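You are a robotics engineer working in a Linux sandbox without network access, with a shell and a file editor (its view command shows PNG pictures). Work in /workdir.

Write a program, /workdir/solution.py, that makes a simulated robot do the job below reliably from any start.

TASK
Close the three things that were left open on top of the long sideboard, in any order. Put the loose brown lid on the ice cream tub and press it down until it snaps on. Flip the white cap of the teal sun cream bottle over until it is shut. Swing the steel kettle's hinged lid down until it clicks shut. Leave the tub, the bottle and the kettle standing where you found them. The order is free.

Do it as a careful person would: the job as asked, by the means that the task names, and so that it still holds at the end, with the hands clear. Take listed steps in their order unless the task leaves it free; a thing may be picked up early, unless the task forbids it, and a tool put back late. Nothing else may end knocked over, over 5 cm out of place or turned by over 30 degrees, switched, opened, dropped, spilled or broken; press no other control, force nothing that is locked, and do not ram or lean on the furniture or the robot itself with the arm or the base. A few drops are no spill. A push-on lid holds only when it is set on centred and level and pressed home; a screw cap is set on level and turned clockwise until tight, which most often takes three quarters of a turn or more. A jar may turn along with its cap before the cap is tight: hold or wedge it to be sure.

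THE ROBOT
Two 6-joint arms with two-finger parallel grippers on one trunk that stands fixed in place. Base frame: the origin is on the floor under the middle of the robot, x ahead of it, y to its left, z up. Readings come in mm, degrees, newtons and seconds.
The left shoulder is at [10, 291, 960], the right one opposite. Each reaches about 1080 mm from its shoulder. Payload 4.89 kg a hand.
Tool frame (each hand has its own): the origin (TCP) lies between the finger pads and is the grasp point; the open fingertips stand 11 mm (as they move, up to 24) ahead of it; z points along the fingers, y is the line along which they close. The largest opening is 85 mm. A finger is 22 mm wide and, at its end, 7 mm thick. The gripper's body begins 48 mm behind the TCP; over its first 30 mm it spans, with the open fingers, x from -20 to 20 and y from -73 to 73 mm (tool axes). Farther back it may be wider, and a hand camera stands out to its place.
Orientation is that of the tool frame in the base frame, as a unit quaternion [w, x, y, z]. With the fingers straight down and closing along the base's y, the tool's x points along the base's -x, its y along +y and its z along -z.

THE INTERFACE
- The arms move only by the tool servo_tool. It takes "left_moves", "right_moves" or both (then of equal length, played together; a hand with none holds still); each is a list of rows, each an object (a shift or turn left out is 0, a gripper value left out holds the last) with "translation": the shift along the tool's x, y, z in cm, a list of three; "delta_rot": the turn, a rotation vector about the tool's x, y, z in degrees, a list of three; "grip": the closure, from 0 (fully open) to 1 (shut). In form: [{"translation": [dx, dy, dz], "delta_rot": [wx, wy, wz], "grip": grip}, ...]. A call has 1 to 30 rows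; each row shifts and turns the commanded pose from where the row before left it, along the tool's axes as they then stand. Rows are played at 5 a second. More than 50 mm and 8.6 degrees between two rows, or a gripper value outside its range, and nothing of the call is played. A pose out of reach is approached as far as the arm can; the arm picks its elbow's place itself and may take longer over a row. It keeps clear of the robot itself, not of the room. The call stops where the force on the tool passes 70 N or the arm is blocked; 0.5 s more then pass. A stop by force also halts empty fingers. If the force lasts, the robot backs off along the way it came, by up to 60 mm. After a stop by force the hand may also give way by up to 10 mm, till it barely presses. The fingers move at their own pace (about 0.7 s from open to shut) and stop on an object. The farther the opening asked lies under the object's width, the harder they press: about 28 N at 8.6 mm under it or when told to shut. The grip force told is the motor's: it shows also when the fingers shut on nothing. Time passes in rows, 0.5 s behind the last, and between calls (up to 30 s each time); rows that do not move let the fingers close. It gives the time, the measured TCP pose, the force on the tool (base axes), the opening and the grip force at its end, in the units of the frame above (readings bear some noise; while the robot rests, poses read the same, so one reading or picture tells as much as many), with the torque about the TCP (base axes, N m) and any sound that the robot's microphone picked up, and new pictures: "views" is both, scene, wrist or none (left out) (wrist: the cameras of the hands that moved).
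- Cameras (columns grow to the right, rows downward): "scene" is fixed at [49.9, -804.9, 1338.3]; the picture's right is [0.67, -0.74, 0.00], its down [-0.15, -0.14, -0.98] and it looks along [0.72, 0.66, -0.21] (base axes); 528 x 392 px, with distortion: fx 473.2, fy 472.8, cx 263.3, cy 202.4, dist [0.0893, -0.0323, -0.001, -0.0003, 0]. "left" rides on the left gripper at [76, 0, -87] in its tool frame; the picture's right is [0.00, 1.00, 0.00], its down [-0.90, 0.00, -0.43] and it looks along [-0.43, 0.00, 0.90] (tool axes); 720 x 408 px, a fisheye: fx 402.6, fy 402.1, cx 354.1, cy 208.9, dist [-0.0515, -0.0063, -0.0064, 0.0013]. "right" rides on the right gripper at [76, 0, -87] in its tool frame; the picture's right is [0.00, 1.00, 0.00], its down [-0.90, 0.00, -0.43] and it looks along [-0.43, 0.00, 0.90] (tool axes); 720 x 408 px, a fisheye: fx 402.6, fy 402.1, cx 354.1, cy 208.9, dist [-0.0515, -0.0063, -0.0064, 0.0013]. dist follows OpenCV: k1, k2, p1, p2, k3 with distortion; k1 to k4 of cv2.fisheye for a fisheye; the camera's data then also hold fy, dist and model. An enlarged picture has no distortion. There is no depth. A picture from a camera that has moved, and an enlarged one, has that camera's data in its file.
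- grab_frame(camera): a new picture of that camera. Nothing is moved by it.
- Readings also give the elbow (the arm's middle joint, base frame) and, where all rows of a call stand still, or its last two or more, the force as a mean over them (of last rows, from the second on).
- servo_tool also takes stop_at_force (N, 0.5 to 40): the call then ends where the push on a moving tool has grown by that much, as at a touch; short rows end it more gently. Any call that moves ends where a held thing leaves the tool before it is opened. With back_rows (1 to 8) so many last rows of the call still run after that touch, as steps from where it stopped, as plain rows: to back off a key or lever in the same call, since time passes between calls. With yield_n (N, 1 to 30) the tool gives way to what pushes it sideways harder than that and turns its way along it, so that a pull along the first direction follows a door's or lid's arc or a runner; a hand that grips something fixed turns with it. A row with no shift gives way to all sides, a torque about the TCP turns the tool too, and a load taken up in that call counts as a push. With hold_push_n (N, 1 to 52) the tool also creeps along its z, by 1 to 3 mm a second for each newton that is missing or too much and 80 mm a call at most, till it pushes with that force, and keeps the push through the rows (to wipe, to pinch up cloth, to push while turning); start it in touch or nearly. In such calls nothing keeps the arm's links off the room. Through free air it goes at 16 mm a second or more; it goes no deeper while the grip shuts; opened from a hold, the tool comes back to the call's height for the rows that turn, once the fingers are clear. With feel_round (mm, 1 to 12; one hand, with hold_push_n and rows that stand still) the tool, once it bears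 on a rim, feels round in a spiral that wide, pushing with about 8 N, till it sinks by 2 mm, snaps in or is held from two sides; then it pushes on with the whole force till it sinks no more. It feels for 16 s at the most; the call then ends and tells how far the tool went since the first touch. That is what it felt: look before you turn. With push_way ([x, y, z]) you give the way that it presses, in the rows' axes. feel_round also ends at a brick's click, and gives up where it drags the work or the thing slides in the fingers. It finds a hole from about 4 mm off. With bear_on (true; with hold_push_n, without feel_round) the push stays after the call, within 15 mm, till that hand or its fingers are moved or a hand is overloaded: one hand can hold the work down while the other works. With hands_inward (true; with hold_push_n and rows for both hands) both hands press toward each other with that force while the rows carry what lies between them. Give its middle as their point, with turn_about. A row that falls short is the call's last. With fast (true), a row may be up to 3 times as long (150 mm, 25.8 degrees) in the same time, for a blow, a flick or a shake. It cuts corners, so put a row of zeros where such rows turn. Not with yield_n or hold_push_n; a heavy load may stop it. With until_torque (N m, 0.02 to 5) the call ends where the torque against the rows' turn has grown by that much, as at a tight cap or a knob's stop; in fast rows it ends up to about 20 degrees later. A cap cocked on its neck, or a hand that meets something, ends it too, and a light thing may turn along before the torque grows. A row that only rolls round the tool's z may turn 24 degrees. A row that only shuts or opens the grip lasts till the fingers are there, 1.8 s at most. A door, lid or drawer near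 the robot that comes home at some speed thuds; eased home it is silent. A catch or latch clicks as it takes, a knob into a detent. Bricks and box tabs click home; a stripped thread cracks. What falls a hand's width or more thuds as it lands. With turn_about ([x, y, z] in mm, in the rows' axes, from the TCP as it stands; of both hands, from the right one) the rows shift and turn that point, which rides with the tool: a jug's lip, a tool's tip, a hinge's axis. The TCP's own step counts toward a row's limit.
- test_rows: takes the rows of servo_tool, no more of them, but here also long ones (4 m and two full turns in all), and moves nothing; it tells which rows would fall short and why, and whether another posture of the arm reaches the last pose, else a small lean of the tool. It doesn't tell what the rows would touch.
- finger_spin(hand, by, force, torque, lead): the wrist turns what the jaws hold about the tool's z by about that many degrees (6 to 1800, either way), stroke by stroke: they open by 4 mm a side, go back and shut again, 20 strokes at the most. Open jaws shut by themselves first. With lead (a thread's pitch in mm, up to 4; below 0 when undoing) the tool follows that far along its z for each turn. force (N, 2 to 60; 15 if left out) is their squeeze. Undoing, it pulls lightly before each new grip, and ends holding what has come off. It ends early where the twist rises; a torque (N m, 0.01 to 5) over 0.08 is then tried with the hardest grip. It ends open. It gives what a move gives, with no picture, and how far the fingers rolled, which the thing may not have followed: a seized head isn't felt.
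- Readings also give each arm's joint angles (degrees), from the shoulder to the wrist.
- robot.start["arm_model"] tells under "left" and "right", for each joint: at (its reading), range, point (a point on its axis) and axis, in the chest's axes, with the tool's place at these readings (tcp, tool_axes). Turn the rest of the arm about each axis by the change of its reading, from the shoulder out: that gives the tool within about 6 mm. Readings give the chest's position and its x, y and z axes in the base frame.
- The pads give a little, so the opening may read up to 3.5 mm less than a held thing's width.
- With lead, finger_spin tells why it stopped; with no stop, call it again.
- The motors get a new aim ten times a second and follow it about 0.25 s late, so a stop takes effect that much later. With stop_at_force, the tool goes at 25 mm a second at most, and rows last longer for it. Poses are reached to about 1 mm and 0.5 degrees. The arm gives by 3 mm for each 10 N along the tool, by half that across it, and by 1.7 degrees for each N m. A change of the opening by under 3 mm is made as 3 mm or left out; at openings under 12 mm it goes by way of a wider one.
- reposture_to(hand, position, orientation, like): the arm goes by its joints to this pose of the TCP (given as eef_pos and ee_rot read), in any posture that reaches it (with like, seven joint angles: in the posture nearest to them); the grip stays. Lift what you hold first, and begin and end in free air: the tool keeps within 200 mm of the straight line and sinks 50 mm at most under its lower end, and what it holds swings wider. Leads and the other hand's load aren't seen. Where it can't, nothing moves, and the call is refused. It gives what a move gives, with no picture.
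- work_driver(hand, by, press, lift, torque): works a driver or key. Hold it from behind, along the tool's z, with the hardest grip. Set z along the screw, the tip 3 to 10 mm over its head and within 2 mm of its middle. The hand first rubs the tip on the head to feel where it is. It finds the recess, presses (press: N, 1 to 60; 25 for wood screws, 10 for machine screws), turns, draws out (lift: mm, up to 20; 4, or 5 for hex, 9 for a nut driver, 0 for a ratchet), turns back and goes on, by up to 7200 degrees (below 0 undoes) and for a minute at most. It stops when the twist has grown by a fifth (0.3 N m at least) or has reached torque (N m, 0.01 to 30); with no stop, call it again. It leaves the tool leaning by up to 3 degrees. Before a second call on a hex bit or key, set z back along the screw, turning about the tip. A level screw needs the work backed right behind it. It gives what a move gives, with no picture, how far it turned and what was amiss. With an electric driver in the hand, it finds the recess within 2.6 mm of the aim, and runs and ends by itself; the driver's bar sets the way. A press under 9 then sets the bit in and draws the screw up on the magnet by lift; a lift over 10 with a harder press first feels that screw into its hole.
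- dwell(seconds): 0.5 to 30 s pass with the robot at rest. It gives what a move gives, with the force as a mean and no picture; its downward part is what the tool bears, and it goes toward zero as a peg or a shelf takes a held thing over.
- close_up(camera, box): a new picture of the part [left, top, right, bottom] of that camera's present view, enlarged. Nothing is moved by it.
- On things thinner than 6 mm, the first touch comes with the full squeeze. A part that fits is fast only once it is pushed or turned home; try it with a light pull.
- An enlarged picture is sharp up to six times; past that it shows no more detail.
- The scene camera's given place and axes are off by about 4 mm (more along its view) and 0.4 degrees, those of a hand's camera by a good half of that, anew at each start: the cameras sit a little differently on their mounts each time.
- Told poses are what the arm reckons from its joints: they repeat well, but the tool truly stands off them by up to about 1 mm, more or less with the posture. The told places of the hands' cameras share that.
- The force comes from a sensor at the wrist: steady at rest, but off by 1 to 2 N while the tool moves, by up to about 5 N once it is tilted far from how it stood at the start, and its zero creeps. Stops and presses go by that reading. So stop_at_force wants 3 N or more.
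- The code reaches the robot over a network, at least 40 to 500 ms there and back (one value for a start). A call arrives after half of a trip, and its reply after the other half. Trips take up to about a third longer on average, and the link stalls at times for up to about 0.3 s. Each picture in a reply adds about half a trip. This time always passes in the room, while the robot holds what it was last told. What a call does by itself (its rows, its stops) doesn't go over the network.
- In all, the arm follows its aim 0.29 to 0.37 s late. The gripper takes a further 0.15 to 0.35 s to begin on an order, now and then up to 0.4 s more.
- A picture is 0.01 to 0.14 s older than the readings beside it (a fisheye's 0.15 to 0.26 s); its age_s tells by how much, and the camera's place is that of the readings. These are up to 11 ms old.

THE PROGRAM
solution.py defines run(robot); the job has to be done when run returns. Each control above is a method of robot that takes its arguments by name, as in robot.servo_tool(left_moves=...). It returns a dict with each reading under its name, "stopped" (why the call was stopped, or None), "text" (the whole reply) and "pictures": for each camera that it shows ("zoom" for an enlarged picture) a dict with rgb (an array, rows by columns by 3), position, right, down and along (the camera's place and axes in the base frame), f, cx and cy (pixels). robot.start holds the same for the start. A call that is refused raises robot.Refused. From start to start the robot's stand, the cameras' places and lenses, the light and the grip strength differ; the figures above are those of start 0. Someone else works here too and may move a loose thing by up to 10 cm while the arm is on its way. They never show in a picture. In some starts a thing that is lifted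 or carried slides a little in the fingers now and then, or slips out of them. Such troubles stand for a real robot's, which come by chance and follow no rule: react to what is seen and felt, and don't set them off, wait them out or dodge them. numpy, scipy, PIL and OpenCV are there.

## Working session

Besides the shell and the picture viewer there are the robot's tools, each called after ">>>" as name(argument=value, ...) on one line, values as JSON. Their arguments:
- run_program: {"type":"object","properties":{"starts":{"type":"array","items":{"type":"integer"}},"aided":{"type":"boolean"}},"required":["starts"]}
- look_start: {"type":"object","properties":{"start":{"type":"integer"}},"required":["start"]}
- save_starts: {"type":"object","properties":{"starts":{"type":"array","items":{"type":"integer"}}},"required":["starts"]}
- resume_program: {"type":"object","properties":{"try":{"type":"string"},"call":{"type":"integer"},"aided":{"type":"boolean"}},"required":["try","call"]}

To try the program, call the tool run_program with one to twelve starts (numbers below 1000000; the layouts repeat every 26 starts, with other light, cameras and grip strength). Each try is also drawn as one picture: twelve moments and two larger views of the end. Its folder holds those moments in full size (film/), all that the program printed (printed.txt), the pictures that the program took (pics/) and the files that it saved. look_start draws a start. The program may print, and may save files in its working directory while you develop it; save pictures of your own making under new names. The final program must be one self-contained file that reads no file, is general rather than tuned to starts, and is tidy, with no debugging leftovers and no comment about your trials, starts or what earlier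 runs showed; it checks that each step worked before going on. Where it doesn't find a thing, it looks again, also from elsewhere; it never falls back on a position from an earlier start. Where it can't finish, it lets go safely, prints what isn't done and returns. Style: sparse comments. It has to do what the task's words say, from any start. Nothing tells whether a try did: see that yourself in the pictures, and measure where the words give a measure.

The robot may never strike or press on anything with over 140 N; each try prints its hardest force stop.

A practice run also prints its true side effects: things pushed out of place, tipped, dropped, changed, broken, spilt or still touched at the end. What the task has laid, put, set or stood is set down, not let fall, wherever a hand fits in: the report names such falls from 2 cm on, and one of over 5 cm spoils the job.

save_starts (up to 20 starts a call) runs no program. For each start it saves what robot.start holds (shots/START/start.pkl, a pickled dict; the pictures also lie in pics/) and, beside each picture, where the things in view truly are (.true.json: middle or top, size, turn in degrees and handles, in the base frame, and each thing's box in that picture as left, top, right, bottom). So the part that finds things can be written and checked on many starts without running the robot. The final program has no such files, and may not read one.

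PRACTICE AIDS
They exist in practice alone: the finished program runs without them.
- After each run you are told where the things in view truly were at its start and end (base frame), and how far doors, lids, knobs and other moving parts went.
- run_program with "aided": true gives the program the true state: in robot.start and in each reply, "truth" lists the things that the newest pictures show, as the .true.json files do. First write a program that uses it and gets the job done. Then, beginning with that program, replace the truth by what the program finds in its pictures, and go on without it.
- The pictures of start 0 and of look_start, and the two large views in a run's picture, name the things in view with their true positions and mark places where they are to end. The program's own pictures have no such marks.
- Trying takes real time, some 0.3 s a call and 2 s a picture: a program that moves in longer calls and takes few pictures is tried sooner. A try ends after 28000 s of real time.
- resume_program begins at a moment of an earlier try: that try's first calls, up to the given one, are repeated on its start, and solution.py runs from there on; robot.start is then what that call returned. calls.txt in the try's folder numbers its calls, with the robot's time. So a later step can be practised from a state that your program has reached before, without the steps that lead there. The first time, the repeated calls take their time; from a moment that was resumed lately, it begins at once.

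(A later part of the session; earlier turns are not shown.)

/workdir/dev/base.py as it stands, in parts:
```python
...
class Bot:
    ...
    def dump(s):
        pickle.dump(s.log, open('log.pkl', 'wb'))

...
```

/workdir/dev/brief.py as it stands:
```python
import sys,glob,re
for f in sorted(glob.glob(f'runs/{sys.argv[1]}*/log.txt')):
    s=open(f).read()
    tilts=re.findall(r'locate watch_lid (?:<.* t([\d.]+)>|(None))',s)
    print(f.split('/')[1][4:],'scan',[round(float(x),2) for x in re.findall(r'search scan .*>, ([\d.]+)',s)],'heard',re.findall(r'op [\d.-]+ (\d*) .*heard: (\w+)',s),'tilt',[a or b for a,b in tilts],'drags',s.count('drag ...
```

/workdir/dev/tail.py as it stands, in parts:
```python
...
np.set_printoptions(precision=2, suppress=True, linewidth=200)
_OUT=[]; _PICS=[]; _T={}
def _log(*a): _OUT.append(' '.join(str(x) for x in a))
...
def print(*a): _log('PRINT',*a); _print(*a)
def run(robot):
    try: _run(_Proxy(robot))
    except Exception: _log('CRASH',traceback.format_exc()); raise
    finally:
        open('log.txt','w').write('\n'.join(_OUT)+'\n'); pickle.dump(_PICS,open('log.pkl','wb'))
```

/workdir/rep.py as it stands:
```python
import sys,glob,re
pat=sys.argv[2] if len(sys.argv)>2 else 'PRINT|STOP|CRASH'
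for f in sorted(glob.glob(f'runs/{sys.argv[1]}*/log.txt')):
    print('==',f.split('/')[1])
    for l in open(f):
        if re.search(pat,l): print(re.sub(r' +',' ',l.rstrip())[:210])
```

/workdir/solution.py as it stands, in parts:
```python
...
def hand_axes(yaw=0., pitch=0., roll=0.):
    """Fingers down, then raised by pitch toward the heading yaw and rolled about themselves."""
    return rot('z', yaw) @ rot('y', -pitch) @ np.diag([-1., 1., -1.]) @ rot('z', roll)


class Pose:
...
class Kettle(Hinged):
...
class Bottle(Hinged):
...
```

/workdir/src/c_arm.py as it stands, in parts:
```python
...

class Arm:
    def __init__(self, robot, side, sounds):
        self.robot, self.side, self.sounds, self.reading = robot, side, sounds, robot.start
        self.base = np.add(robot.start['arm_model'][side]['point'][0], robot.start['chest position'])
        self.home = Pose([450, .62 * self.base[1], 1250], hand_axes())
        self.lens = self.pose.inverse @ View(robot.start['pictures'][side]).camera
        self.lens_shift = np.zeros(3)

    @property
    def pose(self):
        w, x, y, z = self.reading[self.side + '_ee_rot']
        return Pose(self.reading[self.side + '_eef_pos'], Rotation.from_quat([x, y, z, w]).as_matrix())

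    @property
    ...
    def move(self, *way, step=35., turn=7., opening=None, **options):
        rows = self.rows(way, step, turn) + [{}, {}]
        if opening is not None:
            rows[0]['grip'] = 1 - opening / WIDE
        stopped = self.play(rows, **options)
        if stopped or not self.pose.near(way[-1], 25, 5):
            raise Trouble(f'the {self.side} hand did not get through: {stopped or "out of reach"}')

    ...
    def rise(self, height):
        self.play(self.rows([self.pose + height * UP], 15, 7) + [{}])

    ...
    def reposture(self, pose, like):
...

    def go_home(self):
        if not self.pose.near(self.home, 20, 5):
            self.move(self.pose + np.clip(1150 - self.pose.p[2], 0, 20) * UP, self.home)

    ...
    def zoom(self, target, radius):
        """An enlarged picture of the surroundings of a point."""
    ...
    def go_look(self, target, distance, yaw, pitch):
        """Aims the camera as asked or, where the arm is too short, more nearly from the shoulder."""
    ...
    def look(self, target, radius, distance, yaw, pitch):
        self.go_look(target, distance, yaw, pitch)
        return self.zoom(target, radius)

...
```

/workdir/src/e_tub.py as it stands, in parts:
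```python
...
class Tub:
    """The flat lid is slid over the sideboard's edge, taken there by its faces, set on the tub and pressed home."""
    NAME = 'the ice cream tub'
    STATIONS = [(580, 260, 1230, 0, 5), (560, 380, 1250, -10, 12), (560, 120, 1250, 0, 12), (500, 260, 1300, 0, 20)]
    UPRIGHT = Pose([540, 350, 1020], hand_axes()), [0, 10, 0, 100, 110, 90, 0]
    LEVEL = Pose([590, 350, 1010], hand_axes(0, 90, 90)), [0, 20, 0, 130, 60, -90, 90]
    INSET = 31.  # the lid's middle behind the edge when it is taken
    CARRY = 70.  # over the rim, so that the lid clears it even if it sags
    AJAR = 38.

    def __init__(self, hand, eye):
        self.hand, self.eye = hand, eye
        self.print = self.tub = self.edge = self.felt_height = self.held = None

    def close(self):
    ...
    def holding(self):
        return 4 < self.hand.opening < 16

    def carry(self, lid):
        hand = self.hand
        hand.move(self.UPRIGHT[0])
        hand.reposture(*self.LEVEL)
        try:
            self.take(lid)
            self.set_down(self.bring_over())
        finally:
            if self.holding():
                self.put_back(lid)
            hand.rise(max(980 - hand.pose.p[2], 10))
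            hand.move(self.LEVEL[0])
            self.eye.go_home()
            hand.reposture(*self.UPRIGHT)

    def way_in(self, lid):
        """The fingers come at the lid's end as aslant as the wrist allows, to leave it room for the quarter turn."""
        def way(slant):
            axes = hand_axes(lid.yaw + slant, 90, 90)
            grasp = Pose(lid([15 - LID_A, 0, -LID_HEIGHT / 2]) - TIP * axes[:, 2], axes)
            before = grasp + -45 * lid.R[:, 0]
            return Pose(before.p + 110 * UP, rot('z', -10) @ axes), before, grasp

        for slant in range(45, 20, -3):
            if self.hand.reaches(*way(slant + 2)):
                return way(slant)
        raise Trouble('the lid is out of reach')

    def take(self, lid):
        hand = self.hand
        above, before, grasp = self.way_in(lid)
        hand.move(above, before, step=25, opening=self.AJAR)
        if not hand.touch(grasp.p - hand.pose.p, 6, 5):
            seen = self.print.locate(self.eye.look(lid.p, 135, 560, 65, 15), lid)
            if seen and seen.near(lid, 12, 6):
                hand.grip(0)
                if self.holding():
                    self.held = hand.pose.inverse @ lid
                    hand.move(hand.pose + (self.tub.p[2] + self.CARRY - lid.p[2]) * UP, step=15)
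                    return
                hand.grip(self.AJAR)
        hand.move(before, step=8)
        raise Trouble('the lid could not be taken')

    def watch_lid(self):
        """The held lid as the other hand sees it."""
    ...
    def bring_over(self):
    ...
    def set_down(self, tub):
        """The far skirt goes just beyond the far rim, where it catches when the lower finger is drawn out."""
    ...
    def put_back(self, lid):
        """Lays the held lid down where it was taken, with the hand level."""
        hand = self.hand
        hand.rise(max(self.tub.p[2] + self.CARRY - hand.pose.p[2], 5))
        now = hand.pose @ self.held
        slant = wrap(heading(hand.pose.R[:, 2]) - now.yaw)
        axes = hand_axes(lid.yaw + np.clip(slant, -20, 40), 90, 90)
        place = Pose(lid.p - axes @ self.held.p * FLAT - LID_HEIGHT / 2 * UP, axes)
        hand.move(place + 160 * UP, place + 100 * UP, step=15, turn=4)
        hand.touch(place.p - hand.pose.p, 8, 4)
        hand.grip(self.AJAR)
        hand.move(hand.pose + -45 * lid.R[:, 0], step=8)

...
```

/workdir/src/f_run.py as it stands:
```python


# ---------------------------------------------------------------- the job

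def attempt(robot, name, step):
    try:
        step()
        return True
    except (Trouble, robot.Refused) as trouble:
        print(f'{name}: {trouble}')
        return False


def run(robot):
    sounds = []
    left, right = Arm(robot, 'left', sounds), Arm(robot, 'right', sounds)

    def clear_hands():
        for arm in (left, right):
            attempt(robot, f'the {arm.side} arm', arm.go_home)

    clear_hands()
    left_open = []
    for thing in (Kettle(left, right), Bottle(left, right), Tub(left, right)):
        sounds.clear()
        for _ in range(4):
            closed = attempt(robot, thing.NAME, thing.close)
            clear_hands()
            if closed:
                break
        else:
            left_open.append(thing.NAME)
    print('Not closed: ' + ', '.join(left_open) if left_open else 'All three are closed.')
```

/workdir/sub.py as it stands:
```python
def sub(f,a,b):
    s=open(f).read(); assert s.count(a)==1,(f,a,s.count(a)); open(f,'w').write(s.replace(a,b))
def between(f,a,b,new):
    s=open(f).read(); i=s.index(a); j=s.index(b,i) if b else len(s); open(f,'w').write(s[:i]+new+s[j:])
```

```bash
cd /workdir; python3 dev/brief.py 023 | tr -d "'" | sed 's/, /,/g;s/scan.*heard//'; grep -n 'TRUE ice' runs/023_start110/log.txt | cut -c1-200; python3 rep.py 023_start110 'set_down|seat' | tail -38 | cut -c1-170 | grep -v PIC
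```

```text
start110  [(35,snap)] tilt [1.1,1.2,1.3,0.6,1.3,0.4,1.2] drags 2 seen [0.1,0.3,0.1,0.0,0.2,0.2]
start117  [(27,snap)] tilt [1.2,0.4,1.3,0.5,1.6,0.4,1.6] drags 2 seen [0.0,0.2,0.3,0.1,0.3,0.3]
start121  [(27,snap)] tilt [1.1,1.1,1.1,0.4,1.3,0.9,1.5] drags 4 seen [0.0,0.5,0.0,0.3,0.1,1.8,0.6,0.6]
start137  [(35,snap)] tilt [1.8,0.4,1.2,0.8,1.4,0.9,1.0] drags 2 seen [0.0,0.2,0.2,0.0,0.4,0.5]
1:1 clear_hands/go_home/move l t2 [450.4, 260.9, 1250.4] F [0.0, -0.2, -0.1] op 85.1    TRUE ice  [772, 163, 839] y-91.0 t0 | TRUE flip 130.0 [764, 13, 937] y-1 | TRUE kett 81.8 [889, -369, 1012] y89
205:200 carry/_sd2/set_down/move l t327 [757.9, 290.4, 908.5] F [3.1, -2.9, 0.5] op 20.5    TRUE ice  [764, 168, 839] y-92.0 t0 | TRUE lid [764, 168, 884] y89.0 t0
222:216 seat/press l t362 [765.6, 168.7, 910.5] F [-7.1, 2.7, 35.6] op 0.0 35  ['heard: snap'] TRUE ice  [765, 168, 839] y-92.0 t0 | TRUE lid [765, 168, 883] y89.0 t0
== 023_start110
196 carry/_sd2/set_down/bring/move l t319 [757.9, 246.3, 906.2] F [2.2, -2.5, 0.6] op 9.2 TRUE lid [771, 159, 905] y88.0 t1
198 carry/_sd2/set_down/touch l t321 [757.9, 246.3, 901.3] F [2.7, -3.1, 1.3] op 9.2 T TRUE lid [771, 159, 900] y88.0 t1
199 carry/_sd2/set_down/move l t323 [757.5, 246.4, 908.9] F [2.4, -2.6, 0.2] op 20.5 TRUE lid [771, 159, 893] y88.0 t8
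200 carry/_sd2/set_down/move l t327 [757.9, 290.4, 908.5] F [3.1, -2.9, 0.5] op 20.5 TRUE ice [764, 168, 839] y-92.0 t0 | TRUE lid [764, 168, 884] y89.0 t0
206 seat/lid_on_tub/see_lid/look/go_look/move l t343 [735.5, 162.7, 1104.9] F [-0.2, -0.3, 0.0] op 85.1
208 seat/meet/move l t346 [765.6, 168.8, 943.3] F [0.1, -0.1, 0.7] op 0.0
210 seat/meet/touch l t352 [765.6, 168.6, 912.2] F [0.2, -0.4, 0.9] op 0.0 T
211 seat/press l t353 [765.7, 168.5, 912.1] F [-0.3, 0.2, 4.2] op 0.0 5 TRUE lid [765, 168, 884] y89.0 t0
212 seat/press l t355 [765.9, 168.6, 911.9] F [-1.4, 0.8, 9.8] op 0.0 10
213 seat/press l t357 [766.0, 168.6, 911.8] F [-2.8, 1.3, 14.0] op 0.0 15
214 seat/press l t359 [765.9, 168.5, 911.7] F [-2.1, 2.2, 19.3] op 0.0 20
215 seat/press l t361 [766.1, 168.8, 911.6] F [-3.3, 0.3, 26.9] op 0.0 27
216 seat/press l t362 [765.6, 168.7, 910.5] F [-7.1, 2.7, 35.6] op 0.0 35 ['heard: snap'] TRUE ice [765, 168, 839] y-92.0 t0 | TRUE lid [765, 168, 883] y89.0 t0
217 seat/rise l t365 [765.5, 168.8, 992.5] F [0.4, 0.0, -0.5] op 0.0
219 seat/lid_on_tub/see_lid/look/go_look/move l t367 [734.8, 162.6, 1106.0] F [-0.1, 0.6, -0.2] op 85.1
```

```bash
cd /workdir; for f in runs/0{18,20,21,22,23}*/log.txt; do grep 'set_down/touch' $f | sed 's/.*\[[0-9.]*, [0-9.]*, \([0-9.]*\)\] F.*/\1/' | tr '\n' ' '; done; echo; python3 rep.py 02[03] 'set_down/(move|touch)' | grep -o '^==.*\|TRUE lid.*' | sed 's/TRUE lid //' | tr '\n' ' ' | sed 's/==/\n/g'
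```

```text
901.1 901.8 901.8 901.6 901.5 901.3 900.9 901.7 901.8 901.6 901.1 902.3 901.6 901.5 901.7 901.5 902.1 901.6 901.4 901.4 901.5 901.5 902.0 901.6 901.6 901.6 901.5 901.9 901.5 901.8 902.4 901.3 901.8 901.5 901.8 

 020_start117 [743, 144, 901] y87.0 t1 [743, 143, 895] y87.0 t9 [743, 147, 884] y87.0 t0 
 020_start122 [723, 246, 900] y96.0 t1 [724, 247, 893] y96.0 t7 [723, 250, 884] y96.0 t0 
 020_start130 [791, 79, 899] y83.0 t2 [791, 79, 893] y83.0 t7 [792, 82, 884] y83.0 t0 
 020_start131 [697, 267, 899] y96.0 t2 [697, 267, 893] y96.0 t7 [697, 270, 884] y96.0 t0 
 020_start132 [707, 221, 900] y89.0 t1 [707, 221, 893] y89.0 t7 [707, 226, 886] y89.0 t2 
 020_start133 [747, 261, 899] y96.0 t2 [747, 261, 893] y96.0 t7 [747, 264, 884] y96.0 t0 
 020_start134 [764, 83, 899] y83.0 t2 [765, 83, 893] y83.0 t8 [762, 90, 887] y78.0 t3 
 020_start135 [734, 244, 899] y93.0 t2 [734, 244, 893] y93.0 t7 [734, 248, 884] y93.0 t0 
 023_start110 [771, 159, 900] y88.0 t1 [771, 159, 893] y88.0 t8 [764, 168, 884] y89.0 t0 
 023_start117 [744, 144, 900] y87.0 t2 [744, 145, 893] y87.0 t7 [743, 148, 884] y86.0 t0 
 023_start121 [714, 162, 899] y86.0 t2 [713, 162, 893] y86.0 t7 [714, 168, 886] y86.0 t2 
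 023_start137 [714, 173, 900] y90.0 t1 [714, 172, 893] y90.0 t7 [714, 176, 884] y90.0 t0 
```

```bash
cd /workdir; cat > ed.py <<'E'
from sub import *
f='src/e_tub.py'
sub(f,"""    UPRIGHT = Pose([540, 350, 1020], hand_axes()), [0, 10, 0, 100, 110, 90, 0]
    LEVEL = Pose([590, 350, 1010], hand_axes(0, 90, 90)), [0, 20, 0, 130, 60, -90, 90]
""","")
between(f,"    def carry(","    def way_in(","""    def carry(self, lid):
        hand = self.hand
        hand.go_level()
        try:
            self.take(lid)
            self.set_down(self.bring_over())
        finally:
            hand.rise(max(self.tub.p[2] + self.CARRY - hand.pose.p[2], 5))
            if self.holding():
                self.put_back(lid)
        self.eye.go_home()
        hand.go_home()

""")
sub(f,"""        hand.rise(max(self.tub.p[2] + self.CARRY - hand.pose.p[2], 5))
        now =""","        now =")
sub(f,"""        hand.move(above, before, step=25""","""        self.eye.go_look(lid.p, 560, 65, 15)
        hand.move(above, before, step=25""")
sub(f,"self.eye.look(lid.p, 135, 560, 65, 15)","self.eye.zoom(lid.p, 135)")
f='src/c_arm.py'
sub(f,"class Arm:\n","""class Arm:
    # Where, and between which joint angles, the left arm changes from fingers down to fingers level.
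    UPRIGHT = Pose([540, 350, 1020], hand_axes()), [0, 10, 0, 100, 110, 90, 0]
    LEVEL = Pose([590, 350, 1010], hand_axes(0, 90, 90)), [0, 20, 0, 130, 60, -90, 90]

""")
sub(f,"""    def go_home(self):
""","""    def go_level(self):
        self.move(self.UPRIGHT[0])
        self.reposture(*self.LEVEL)

    def go_home(self):
        if self.pose.tilt < 115:
            self.rise(max(980 - self.pose.p[2], 5))
            self.move(self.LEVEL[0])
            self.reposture(*self.UPRIGHT)
""")
sub('src/f_run.py',"(Trouble, robot.Refused)","(Trouble, robot.Refused, cv2.error, ValueError)")
E
python3 ed.py; cat > dev/scen2.py <<'E'

_tk=Tub.take; _cnt=[0]
def _tk2(self,lid):
    while _cnt[0]<4:
        _cnt[0]+=1; n=_cnt[0]; _cnt[0]=9
        _tk(self,lid); self.bring_over(); self.watch_lid(); self.put_back(lid); _cnt[0]=n
    _tk(self,lid)
Tub.take=_tk2; Kettle.close=Bottle.close=lambda s:None
E
cat src/*.py dev/tail.py dev/scen2.py > solution.py
```

```text
(no output)
```

>>> run_program(starts=[143,144,145,146,147,148,149,150,151,152,153,154], aided=true)

```text
start 143: the program ran to its end; ended at 310 s after 192 calls; force stops 0; side effects: none; picture: runs/024_start143/film.png
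truly, at the start (base frame, mm): ice cream tub middle [743.0, 148.0, 839.0], turned -93.0 degrees; flip cap middle [741.0, -2.0, 948.0], turned to 130.0 degrees (shut 0.0, open 130.0); kettle lid middle [843.0, -395.0, 1069.0], turned to 81.8 degrees (shut 0.0, open 82.0)
truly, at the end (base frame, mm): ice cream tub middle [744.0, 148.0, 839.0], turned -93.0 degrees; flip cap middle [741.0, -2.0, 948.0], turned to 130.0 degrees (shut 0.0, open 130.0); kettle lid middle [843.0, -395.0, 1069.0], turned to 81.8 degrees (shut 0.0, open 82.0)
truly, parts that move: flip cap turns from 0 (shut) to 130 (open) degrees: 130 at the start, 130 to 130 on the way, 130 at the end; kettle lid turns from 0 (shut) to 82 (open) degrees: 81.8 at the start, 81.8 to 81.8 on the way, 81.8 at the end; china drawer slides from 0 (shut) to 303 (open) mm: 0 at the start, 0 to 0 on the way, 0 at the end
the ice cream tub: the lid could not be taken
All three are closed.

start 144: the program ran to its end; ended at 331 s after 191 calls; force stops 0; side effects: none; picture: runs/024_start144/film.png
truly, at the start (base frame, mm): ice cream tub middle [725.0, 157.0, 839.0], turned -95.0 degrees; flip cap middle [717.0, 7.0, 948.0], turned to 130.0 degrees (shut 0.0, open 130.0); kettle lid middle [803.0, -389.0, 1069.0], turned to 81.8 degrees (shut 0.0, open 82.0)
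truly, at the end (base frame, mm): ice cream tub middle [725.0, 157.0, 839.0], turned -95.0 degrees; flip cap middle [717.0, 7.0, 948.0], turned to 130.0 degrees (shut 0.0, open 130.0); kettle lid middle [803.0, -389.0, 1069.0], turned to 81.8 degrees (shut 0.0, open 82.0)
truly, parts that move: flip cap turns from 0 (shut) to 130 (open) degrees: 130 at the start, 130 to 130 on the way, 130 at the end; kettle lid turns from 0 (shut) to 82 (open) degrees: 81.8 at the start, 81.8 to 81.8 on the way, 81.8 at the end; china drawer slides from 0 (shut) to 303 (open) mm: 0 at the start, 0 to 0 on the way, 0 at the end
the ice cream tub: the lid could not be taken
All three are closed.

start 145: the program ran to its end; ended at 409 s after 200 calls; force stops 0; side effects: none; picture: runs/024_start145/film.png
truly, at the start (base frame, mm): ice cream tub middle [755.0, 231.0, 839.0], turned -86.0 degrees; flip cap middle [772.0, 81.0, 948.0], turned to 130.0 degrees (shut 0.0, open 130.0); kettle lid middle [924.0, -295.0, 1069.0], turned to 81.8 degrees (shut 0.0, open 82.0)
truly, at the end (base frame, mm): ice cream tub middle [755.0, 231.0, 839.0], turned -86.0 degrees; flip cap middle [772.0, 81.0, 948.0], turned to 130.0 degrees (shut 0.0, open 130.0); kettle lid middle [924.0, -295.0, 1069.0], turned to 81.8 degrees (shut 0.0, open 82.0)
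truly, parts that move: flip cap turns from 0 (shut) to 130 (open) degrees: 130 at the start, 130 to 130 on the way, 130 at the end; kettle lid turns from 0 (shut) to 82 (open) degrees: 81.8 at the start, 81.8 to 81.8 on the way, 81.8 at the end; china drawer slides from 0 (shut) to 303 (open) mm: 0 at the start, 0 to 0 on the way, 0 at the end
All three are closed.

start 146: the program ran to its end; ended at 372 s after 217 calls; force stops 0; side effects: none; picture: runs/024_start146/film.png
truly, at the start (base frame, mm): ice cream tub middle [711.0, 116.0, 839.0], turned -96.0 degrees; flip cap middle [702.0, -34.0, 948.0], turned to 130.0 degrees (shut 0.0, open 130.0); kettle lid middle [786.0, -432.0, 1069.0], turned to 81.8 degrees (shut 0.0, open 82.0)
truly, at the end (base frame, mm): ice cream tub middle [711.0, 116.0, 839.0], turned -96.0 degrees; flip cap middle [702.0, -34.0, 948.0], turned to 130.0 degrees (shut 0.0, open 130.0); kettle lid middle [786.0, -432.0, 1069.0], turned to 81.8 degrees (shut 0.0, open 82.0)
truly, parts that move: flip cap turns from 0 (shut) to 130 (open) degrees: 130 at the start, 130 to 130 on the way, 130 at the end; kettle lid turns from 0 (shut) to 82 (open) degrees: 81.8 at the start, 81.8 to 81.8 on the way, 81.8 at the end; china drawer slides from 0 (shut) to 303 (open) mm: 0 at the start, 0 to 0 on the way, 0 at the end
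the ice cream tub: the lid could not be taken
All three are closed.

start 147: the program ran to its end; ended at 371 s after 200 calls; force stops 0; side effects: none; picture: runs/024_start147/film.png
truly, at the start (base frame, mm): ice cream tub middle [713.0, 165.0, 839.0], turned -94.0 degrees; flip cap middle [708.0, 15.0, 948.0], turned to 130.0 degrees (shut 0.0, open 130.0); kettle lid middle [803.0, -380.0, 1069.0], turned to 81.8 degrees (shut 0.0, open 82.0)
truly, at the end (base frame, mm): ice cream tub middle [713.0, 165.0, 839.0], turned -94.0 degrees; flip cap middle [708.0, 15.0, 948.0], turned to 130.0 degrees (shut 0.0, open 130.0); kettle lid middle [803.0, -380.0, 1069.0], turned to 81.8 degrees (shut 0.0, open 82.0)
truly, parts that move: flip cap turns from 0 (shut) to 130 (open) degrees: 130 at the start, 130 to 130 on the way, 130 at the end; kettle lid turns from 0 (shut) to 82 (open) degrees: 81.8 at the start, 81.8 to 81.8 on the way, 81.8 at the end; china drawer slides from 0 (shut) to 303 (open) mm: 0 at the start, 0 to 0 on the way, 0 at the end
the ice cream tub: the lid could not be taken
All three are closed.

start 148: the program ran to its end; ended at 461 s after 258 calls; force stops 0; side effects: none; picture: runs/024_start148/film.png
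truly, at the start (base frame, mm): ice cream tub middle [723.0, 250.0, 839.0], turned -84.0 degrees; flip cap middle [744.0, 101.0, 948.0], turned to 130.0 degrees (shut 0.0, open 130.0); kettle lid middle [907.0, -271.0, 1069.0], turned to 81.8 degrees (shut 0.0, open 82.0); sun cream bottle middle [718.0, 99.0, 866.0], turned -84.0 degrees
truly, at the end (base frame, mm): ice cream tub middle [723.0, 250.0, 839.0], turned -84.0 degrees; flip cap middle [744.0, 101.0, 948.0], turned to 130.0 degrees (shut 0.0, open 130.0); kettle lid middle [907.0, -271.0, 1069.0], turned to 81.8 degrees (shut 0.0, open 82.0)
truly, parts that move: flip cap turns from 0 (shut) to 130 (open) degrees: 130 at the start, 130 to 130 on the way, 130 at the end; kettle lid turns from 0 (shut) to 82 (open) degrees: 81.8 at the start, 81.8 to 81.8 on the way, 81.8 at the end; china drawer slides from 0 (shut) to 303 (open) mm: 0 at the start, 0 to 0 on the way, 0 at the end
the ice cream tub: the lid could not be taken
All three are closed.

start 149: the program ran to its end; ended at 386 s after 200 calls; force stops 1, the hardest at 84 N; side effects: none; picture: runs/024_start149/film.png
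truly, at the start (base frame, mm): ice cream tub middle [687.0, 294.0, 839.0], turned -85.0 degrees; flip cap middle [707.0, 146.0, 948.0], turned to 130.0 degrees (shut 0.0, open 130.0); kettle lid middle [865.0, -228.0, 1069.0], turned to 81.8 degrees (shut 0.0, open 82.0)
truly, at the end (base frame, mm): ice cream tub middle [687.0, 294.0, 839.0], turned -85.0 degrees; flip cap middle [707.0, 146.0, 948.0], turned to 130.0 degrees (shut 0.0, open 130.0); kettle lid middle [865.0, -228.0, 1069.0], turned to 81.8 degrees (shut 0.0, open 82.0); lid middle [687.0, 294.0, 883.0], turned 95.0 degrees
truly, parts that move: flip cap turns from 0 (shut) to 130 (open) degrees: 130 at the start, 130 to 130 on the way, 130 at the end; kettle lid turns from 0 (shut) to 82 (open) degrees: 81.8 at the start, 81.8 to 81.8 on the way, 81.8 at the end; china drawer slides from 0 (shut) to 303 (open) mm: 0 at the start, 0 to 0 on the way, 0 at the end
the ice cream tub: the lid could not be taken
the left arm: the left hand did not get through: stopped in row 10 (left hand): the force on the tool passed its limit at 84 N (the readings are from after the stop) (hand on the other arm); the commanded pose is now the measured one
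the right arm: the right hand did not get through: out of reach
All three are closed.

start 150: the program ran to its end; ended at 341 s after 190 calls; force stops 0; side effects: none; picture: runs/024_start150/film.png
truly, at the start (base frame, mm): ice cream tub middle [692.0, 248.0, 839.0], turned -85.0 degrees; flip cap middle [712.0, 99.0, 948.0], turned to 130.0 degrees (shut 0.0, open 130.0); kettle lid middle [872.0, -274.0, 1069.0], turned to 81.8 degrees (shut 0.0, open 82.0)
truly, at the end (base frame, mm): ice cream tub middle [692.0, 248.0, 839.0], turned -85.0 degrees; flip cap middle [712.0, 99.0, 948.0], turned to 130.0 degrees (shut 0.0, open 130.0); kettle lid middle [872.0, -274.0, 1069.0], turned to 81.8 degrees (shut 0.0, open 82.0); lid middle [692.0, 248.0, 883.0], turned 95.0 degrees
truly, parts that move: flip cap turns from 0 (shut) to 130 (open) degrees: 130 at the start, 130 to 130 on the way, 130 at the end; kettle lid turns from 0 (shut) to 82 (open) degrees: 81.8 at the start, 81.8 to 81.8 on the way, 81.8 at the end; china drawer slides from 0 (shut) to 303 (open) mm: 0 at the start, 0 to 0 on the way, 0 at the end
All three are closed.

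start 151: the program ran to its end; ended at 314 s after 191 calls; force stops 0; side effects: none; picture: runs/024_start151/film.png
truly, at the start (base frame, mm): ice cream tub middle [743.0, 238.0, 839.0], turned -90.0 degrees; flip cap middle [750.0, 88.0, 948.0], turned to 130.0 degrees (shut 0.0, open 130.0); kettle lid middle [874.0, -298.0, 1069.0], turned to 81.8 degrees (shut 0.0, open 82.0)
truly, at the end (base frame, mm): ice cream tub middle [744.0, 238.0, 839.0], turned -90.0 degrees; flip cap middle [750.0, 88.0, 948.0], turned to 130.0 degrees (shut 0.0, open 130.0); kettle lid middle [874.0, -298.0, 1069.0], turned to 81.8 degrees (shut 0.0, open 82.0)
truly, parts that move: flip cap turns from 0 (shut) to 130 (open) degrees: 130 at the start, 130 to 130 on the way, 130 at the end; kettle lid turns from 0 (shut) to 82 (open) degrees: 81.8 at the start, 81.8 to 81.8 on the way, 81.8 at the end; china drawer slides from 0 (shut) to 303 (open) mm: 0 at the start, 0 to 0 on the way, 0 at the end
the ice cream tub: the lid could not be taken
All three are closed.

start 152: the program ran to its end; ended at 388 s after 209 calls; force stops 0; side effects: none; picture: runs/024_start152/film.png
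truly, at the start (base frame, mm): ice cream tub middle [745.0, 164.0, 839.0], turned -96.0 degrees; flip cap middle [736.0, 15.0, 948.0], turned to 130.0 degrees (shut 0.0, open 130.0); kettle lid middle [821.0, -382.0, 1069.0], turned to 81.8 degrees (shut 0.0, open 82.0); sun cream bottle middle [710.0, 17.0, 866.0], turned -96.0 degrees
truly, at the end (base frame, mm): ice cream tub middle [745.0, 165.0, 839.0], turned -96.0 degrees; flip cap middle [736.0, 15.0, 948.0], turned to 130.0 degrees (shut 0.0, open 130.0); kettle lid middle [821.0, -382.0, 1069.0], turned to 81.8 degrees (shut 0.0, open 82.0)
truly, parts that move: flip cap turns from 0 (shut) to 130 (open) degrees: 130 at the start, 130 to 130 on the way, 130 at the end; kettle lid turns from 0 (shut) to 82 (open) degrees: 81.8 at the start, 81.8 to 81.8 on the way, 81.8 at the end; china drawer slides from 0 (shut) to 303 (open) mm: 0 at the start, 0 to 0 on the way, 0 at the end
the ice cream tub: the lid could not be taken
All three are closed.

start 153: the program ran to its end; ended at 364 s after 216 calls; force stops 0; side effects: none; picture: runs/024_start153/film.png
truly, at the start (base frame, mm): ice cream tub middle [732.0, 217.0, 839.0], turned -89.0 degrees; flip cap middle [740.0, 67.0, 948.0], turned to 130.0 degrees (shut 0.0, open 130.0); kettle lid middle [869.0, -318.0, 1069.0], turned to 81.8 degrees (shut 0.0, open 82.0)
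truly, at the end (base frame, mm): ice cream tub middle [733.0, 218.0, 839.0], turned -89.0 degrees; flip cap middle [740.0, 67.0, 948.0], turned to 130.0 degrees (shut 0.0, open 130.0); kettle lid middle [869.0, -318.0, 1069.0], turned to 81.8 degrees (shut 0.0, open 82.0)
truly, parts that move: flip cap turns from 0 (shut) to 130 (open) degrees: 130 at the start, 130 to 130 on the way, 130 at the end; kettle lid turns from 0 (shut) to 82 (open) degrees: 81.8 at the start, 81.8 to 81.8 on the way, 81.8 at the end; china drawer slides from 0 (shut) to 303 (open) mm: 0 at the start, 0 to 0 on the way, 0 at the end
the ice cream tub: the lid could not be taken
All three are closed.

start 154: the program ran to its end; ended at 334 s after 192 calls; force stops 0; side effects: none; picture: runs/024_start154/film.png
truly, at the start (base frame, mm): ice cream tub middle [737.0, 196.0, 839.0], turned -90.0 degrees; flip cap middle [742.0, 46.0, 948.0], turned to 130.0 degrees (shut 0.0, open 130.0); kettle lid middle [863.0, -342.0, 1069.0], turned to 81.8 degrees (shut 0.0, open 82.0)
truly, at the end (base frame, mm): ice cream tub middle [737.0, 196.0, 839.0], turned -90.0 degrees; flip cap middle [742.0, 46.0, 948.0], turned to 130.0 degrees (shut 0.0, open 130.0); kettle lid middle [863.0, -342.0, 1069.0], turned to 81.8 degrees (shut 0.0, open 82.0)
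truly, parts that move: flip cap turns from 0 (shut) to 130 (open) degrees: 130 at the start, 130 to 130 on the way, 130 at the end; kettle lid turns from 0 (shut) to 82 (open) degrees: 81.8 at the start, 81.8 to 81.8 on the way, 81.8 at the end; china drawer slides from 0 (shut) to 303 (open) mm: 0 at the start, 0 to 0 on the way, 0 at the end
the ice cream tub: the lid could not be taken
All three are closed.
```

```bash
cd /workdir; python3 dev/brief.py 024 | tr -d "'" | sed 's/, /,/g;s/scan.*heard//'; for s in 143 146 149; do grep -m40 'put_back\|locate take\|PRINT\|take/touch' runs/024_start$s/log.txt | sed 's/.*_tk2\///;s/ l t.*op/ op/' | tr -s ' ' | grep -m12 'TRUE\|locate\|PRINT\| T' | cut -c1-90; done
```

```text
start143  [(27,snap)] tilt [1.3,0.2,1.4,0.1,1.4,0.3,1.5] drags 2 seen [0.0,0.1,0.0,0.2,0.2]
start144  [(35,snap)] tilt [0.8,0.8,1.2,0.7,0.9,0.5,1.3] drags 2 seen [0.1,0.3,0.1,0.3,0.3]
start145  [(27,snap)] tilt [1.0,0.8,1.4,0.6,1.5,0.4,1.7,0.4,1.7,0.6,1.6] drags 2 seen [0.1,1.7,0.4,0.4]
start146  [(27,snap)] tilt [2.1,0.3,0.6,0.5,0.5,0.6,1.2,0.5,1.3] drags 2 seen [0.0,0.4,0.1,0.5,0.5]
start147  [(27,snap)] tilt [1.0,0.6,1.0,0.8,0.8,0.5,1.3] drags 3 seen [0.1,0.0,0.4,0.1,0.5,0.5]
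start148  [(35,snap)] tilt [1.1,1.6,1.2,0.4,1.3,0.6,9.4,2.7,18.3,0.9,1.4] drags 3 seen [0.0,0.1,0.0,4.1,0.3,0.3]
start149  [(35,snap)] tilt [0.9,0.2,0.2,0.7,1.2,0.6,1.3] drags 3 seen [0.0,0.0,0.2,0.1,0.1,0.1]
start150  [(20,snap)] tilt [1.3,0.2,1.2,0.2,1.1,0.5,0.9,0.8,1.3,0.6,1.4] drags 1 seen [0.0,0.3,0.3]
start151  [(35,snap)] tilt [1.0,0.9,1.0,0.8,0.9,0.8,1.5] drags 2 seen [0.0,0.1,0.1,0.3,0.3]
start152  [(35,snap)] tilt [1.2,0.8,1.5,0.5,1.1,0.2,1.3] drags 4 seen [0.1,0.0,0.3,0.1,0.0,0.3,0.3]
start153  [(35,snap)] tilt [1.3,0.4,18.8,0.2,9.9,0.4,0.9,0.9,1.4] drags 2 seen [0.0,0.4,0.2,0.6,0.7]
start154  [(27,snap)] tilt [13.5,0.3,1.1,0.7,14.0,0.4,1.3] drags 2 seen [0.0,0.1,0.0,0.4,0.3]
 locate take <669.3 320.0 801.4 y-3.9 t0.3> 
put_back/move op 9.2 TRUE lid [672, 323, 893] y174.0 t2
put_back/touch op 9.2 TRUE lid [672, 323, 795] y174.0 t0
 locate take <669.8 321.6 801.4 y-5.9 t0.3> 
put_back/move op 9.5 TRUE lid [672, 324, 893] y170.0 t2
put_back/touch op 9.2 TRUE lid [673, 324, 796] y170.0 t1
put_back/grip op 38.5 TRUE lid [673, 324, 795] y170.0 t0
 locate take <670.0 322.6 801.7 y-10.4 t0.3> 
PRINT the ice cream tub: the lid could not be taken
 locate take <663.5 323.5 801.2 y-4.0 t0.3> 
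PRINT All three are closed.
 locate take <644.9 297.0 801.1 y-6.6 t0.1> 
put_back/move op 9.7 TRUE lid [653, 293, 892] y172.0 t2
put_back/touch op 9.4 TRUE lid [654, 293, 795] y172.0 t0
 locate take <651.6 296.9 801.0 y-7.2 t0.1> 
put_back/move op 9.7 TRUE lid [654, 291, 894] y168.0 t1
put_back/touch op 9.7 TRUE lid [653, 293, 795] y168.0 t0
 locate take <650.6 297.6 801.0 y-12.1 t0.1> 
put_back/move op 9.7 TRUE lid [653, 292, 892] y163.0 t2
put_back/touch op 9.7 TRUE lid [653, 292, 795] y163.0 t0
 locate take <651.2 296.2 801.1 y-17.1 t0.1> 
PRINT the ice cream tub: the lid could not be taken
 locate take <641.8 296.9 800.7 y-7.9 t0.1> 
 locate take <584.5 459.3 801.7 y5.2 t0.2> 
put_back/move op 9.1 TRUE lid [589, 456, 893] y-179.0 t2
put_back/touch op 9.1 TRUE lid [589, 456, 795] y-179.0 t0
 locate take <588.3 458.8 801.6 y0.9 t0.2> 
put_back/move op 9.5 TRUE lid [590, 456, 893] y176.0 t1
put_back/touch op 9.5 TRUE lid [590, 456, 795] y176.0 t0
 locate take <588.6 459.1 801.6 y-4.2 t0.2> 
PRINT the ice cream tub: the lid could not be taken
PRINT the left arm: the left hand did not get through: stopped in row 10 (left hand): the 
PRINT the right arm: the right hand did not get through: out of reach
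 locate take <584.6 458.9 801.2 y2.7 t0.2> 
PRINT All three are closed.
```

```bash
cd /workdir; cat > ed.py <<'E'
from sub import *
sub('src/f_run.py',"for arm in (left, right):","for arm in (right, left):")
sub('dev/tail.py',"                extra=[","                _J.append((who,r['left_joint angles'],r['right_joint angles']))\n                extra=[")
sub('dev/tail.py',"_OUT=[]; ","_OUT=[]; _J=[]; ")
sub('dev/tail.py',"pickle.dump(_PICS,open('log.pkl','wb'))","pickle.dump(_PICS,open('log.pkl','wb')); pickle.dump((robot.start['arm_model'],_J),open('joints.pkl','wb'))")
E
python3 ed.py; cat src/*.py dev/tail.py > solution.py; du -sh runs; df -h /workdir | tail -1
cat > dev/clear.py <<'E'
import sys,glob,pickle,numpy as np
from scipy.spatial.transform import Rotation as Rot
from scipy.spatial.distance import cdist
def fk(m,q):
    R=np.eye(3); t=np.zeros(3); pts=[]
    for a,p,ax,v in zip(m['at'],m['point'],m['axis'],q):
        p=np.array(p); pts.append(R@p+t)
        D=Rot.from_rotvec(np.array(ax)*np.radians(v-a)).as_matrix(); t=t+R@(p-D@p); R=R@D
    tcp=R@m['tcp']+t; A=R@np.array(m['tool_axes']).T
    P=np.array(pts[3:]+[tcp+A@[0,0,20],tcp+A@[76,0,-87]])
    return np.vstack([np.linspace(a,b,8) for a,b in zip(P,P[1:])])
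for d in sorted(glob.glob(f'runs/{sys.argv[1]}*')):
    M,J=pickle.load(open(d+'/joints.pkl','rb')); res=[]
    for (w0,l0,r0),(w,l,r) in zip(J,J[1:]):
        res.append((int(min(cdist(fk(M['left'],np.add(l0,s*np.subtract(l,l0))),fk(M['right'],np.add(r0,s*np.subtract(r,r0)))).min() for s in (.25,.5,.75,1))),w))
    best={}
    for v,w in sorted(res): best.setdefault(w,v)
    print(d[-3:],list(best.items())[:3])
E
```

```text
5.7G	runs
/dev/vda        252G  7.2G   74G   9% /
```

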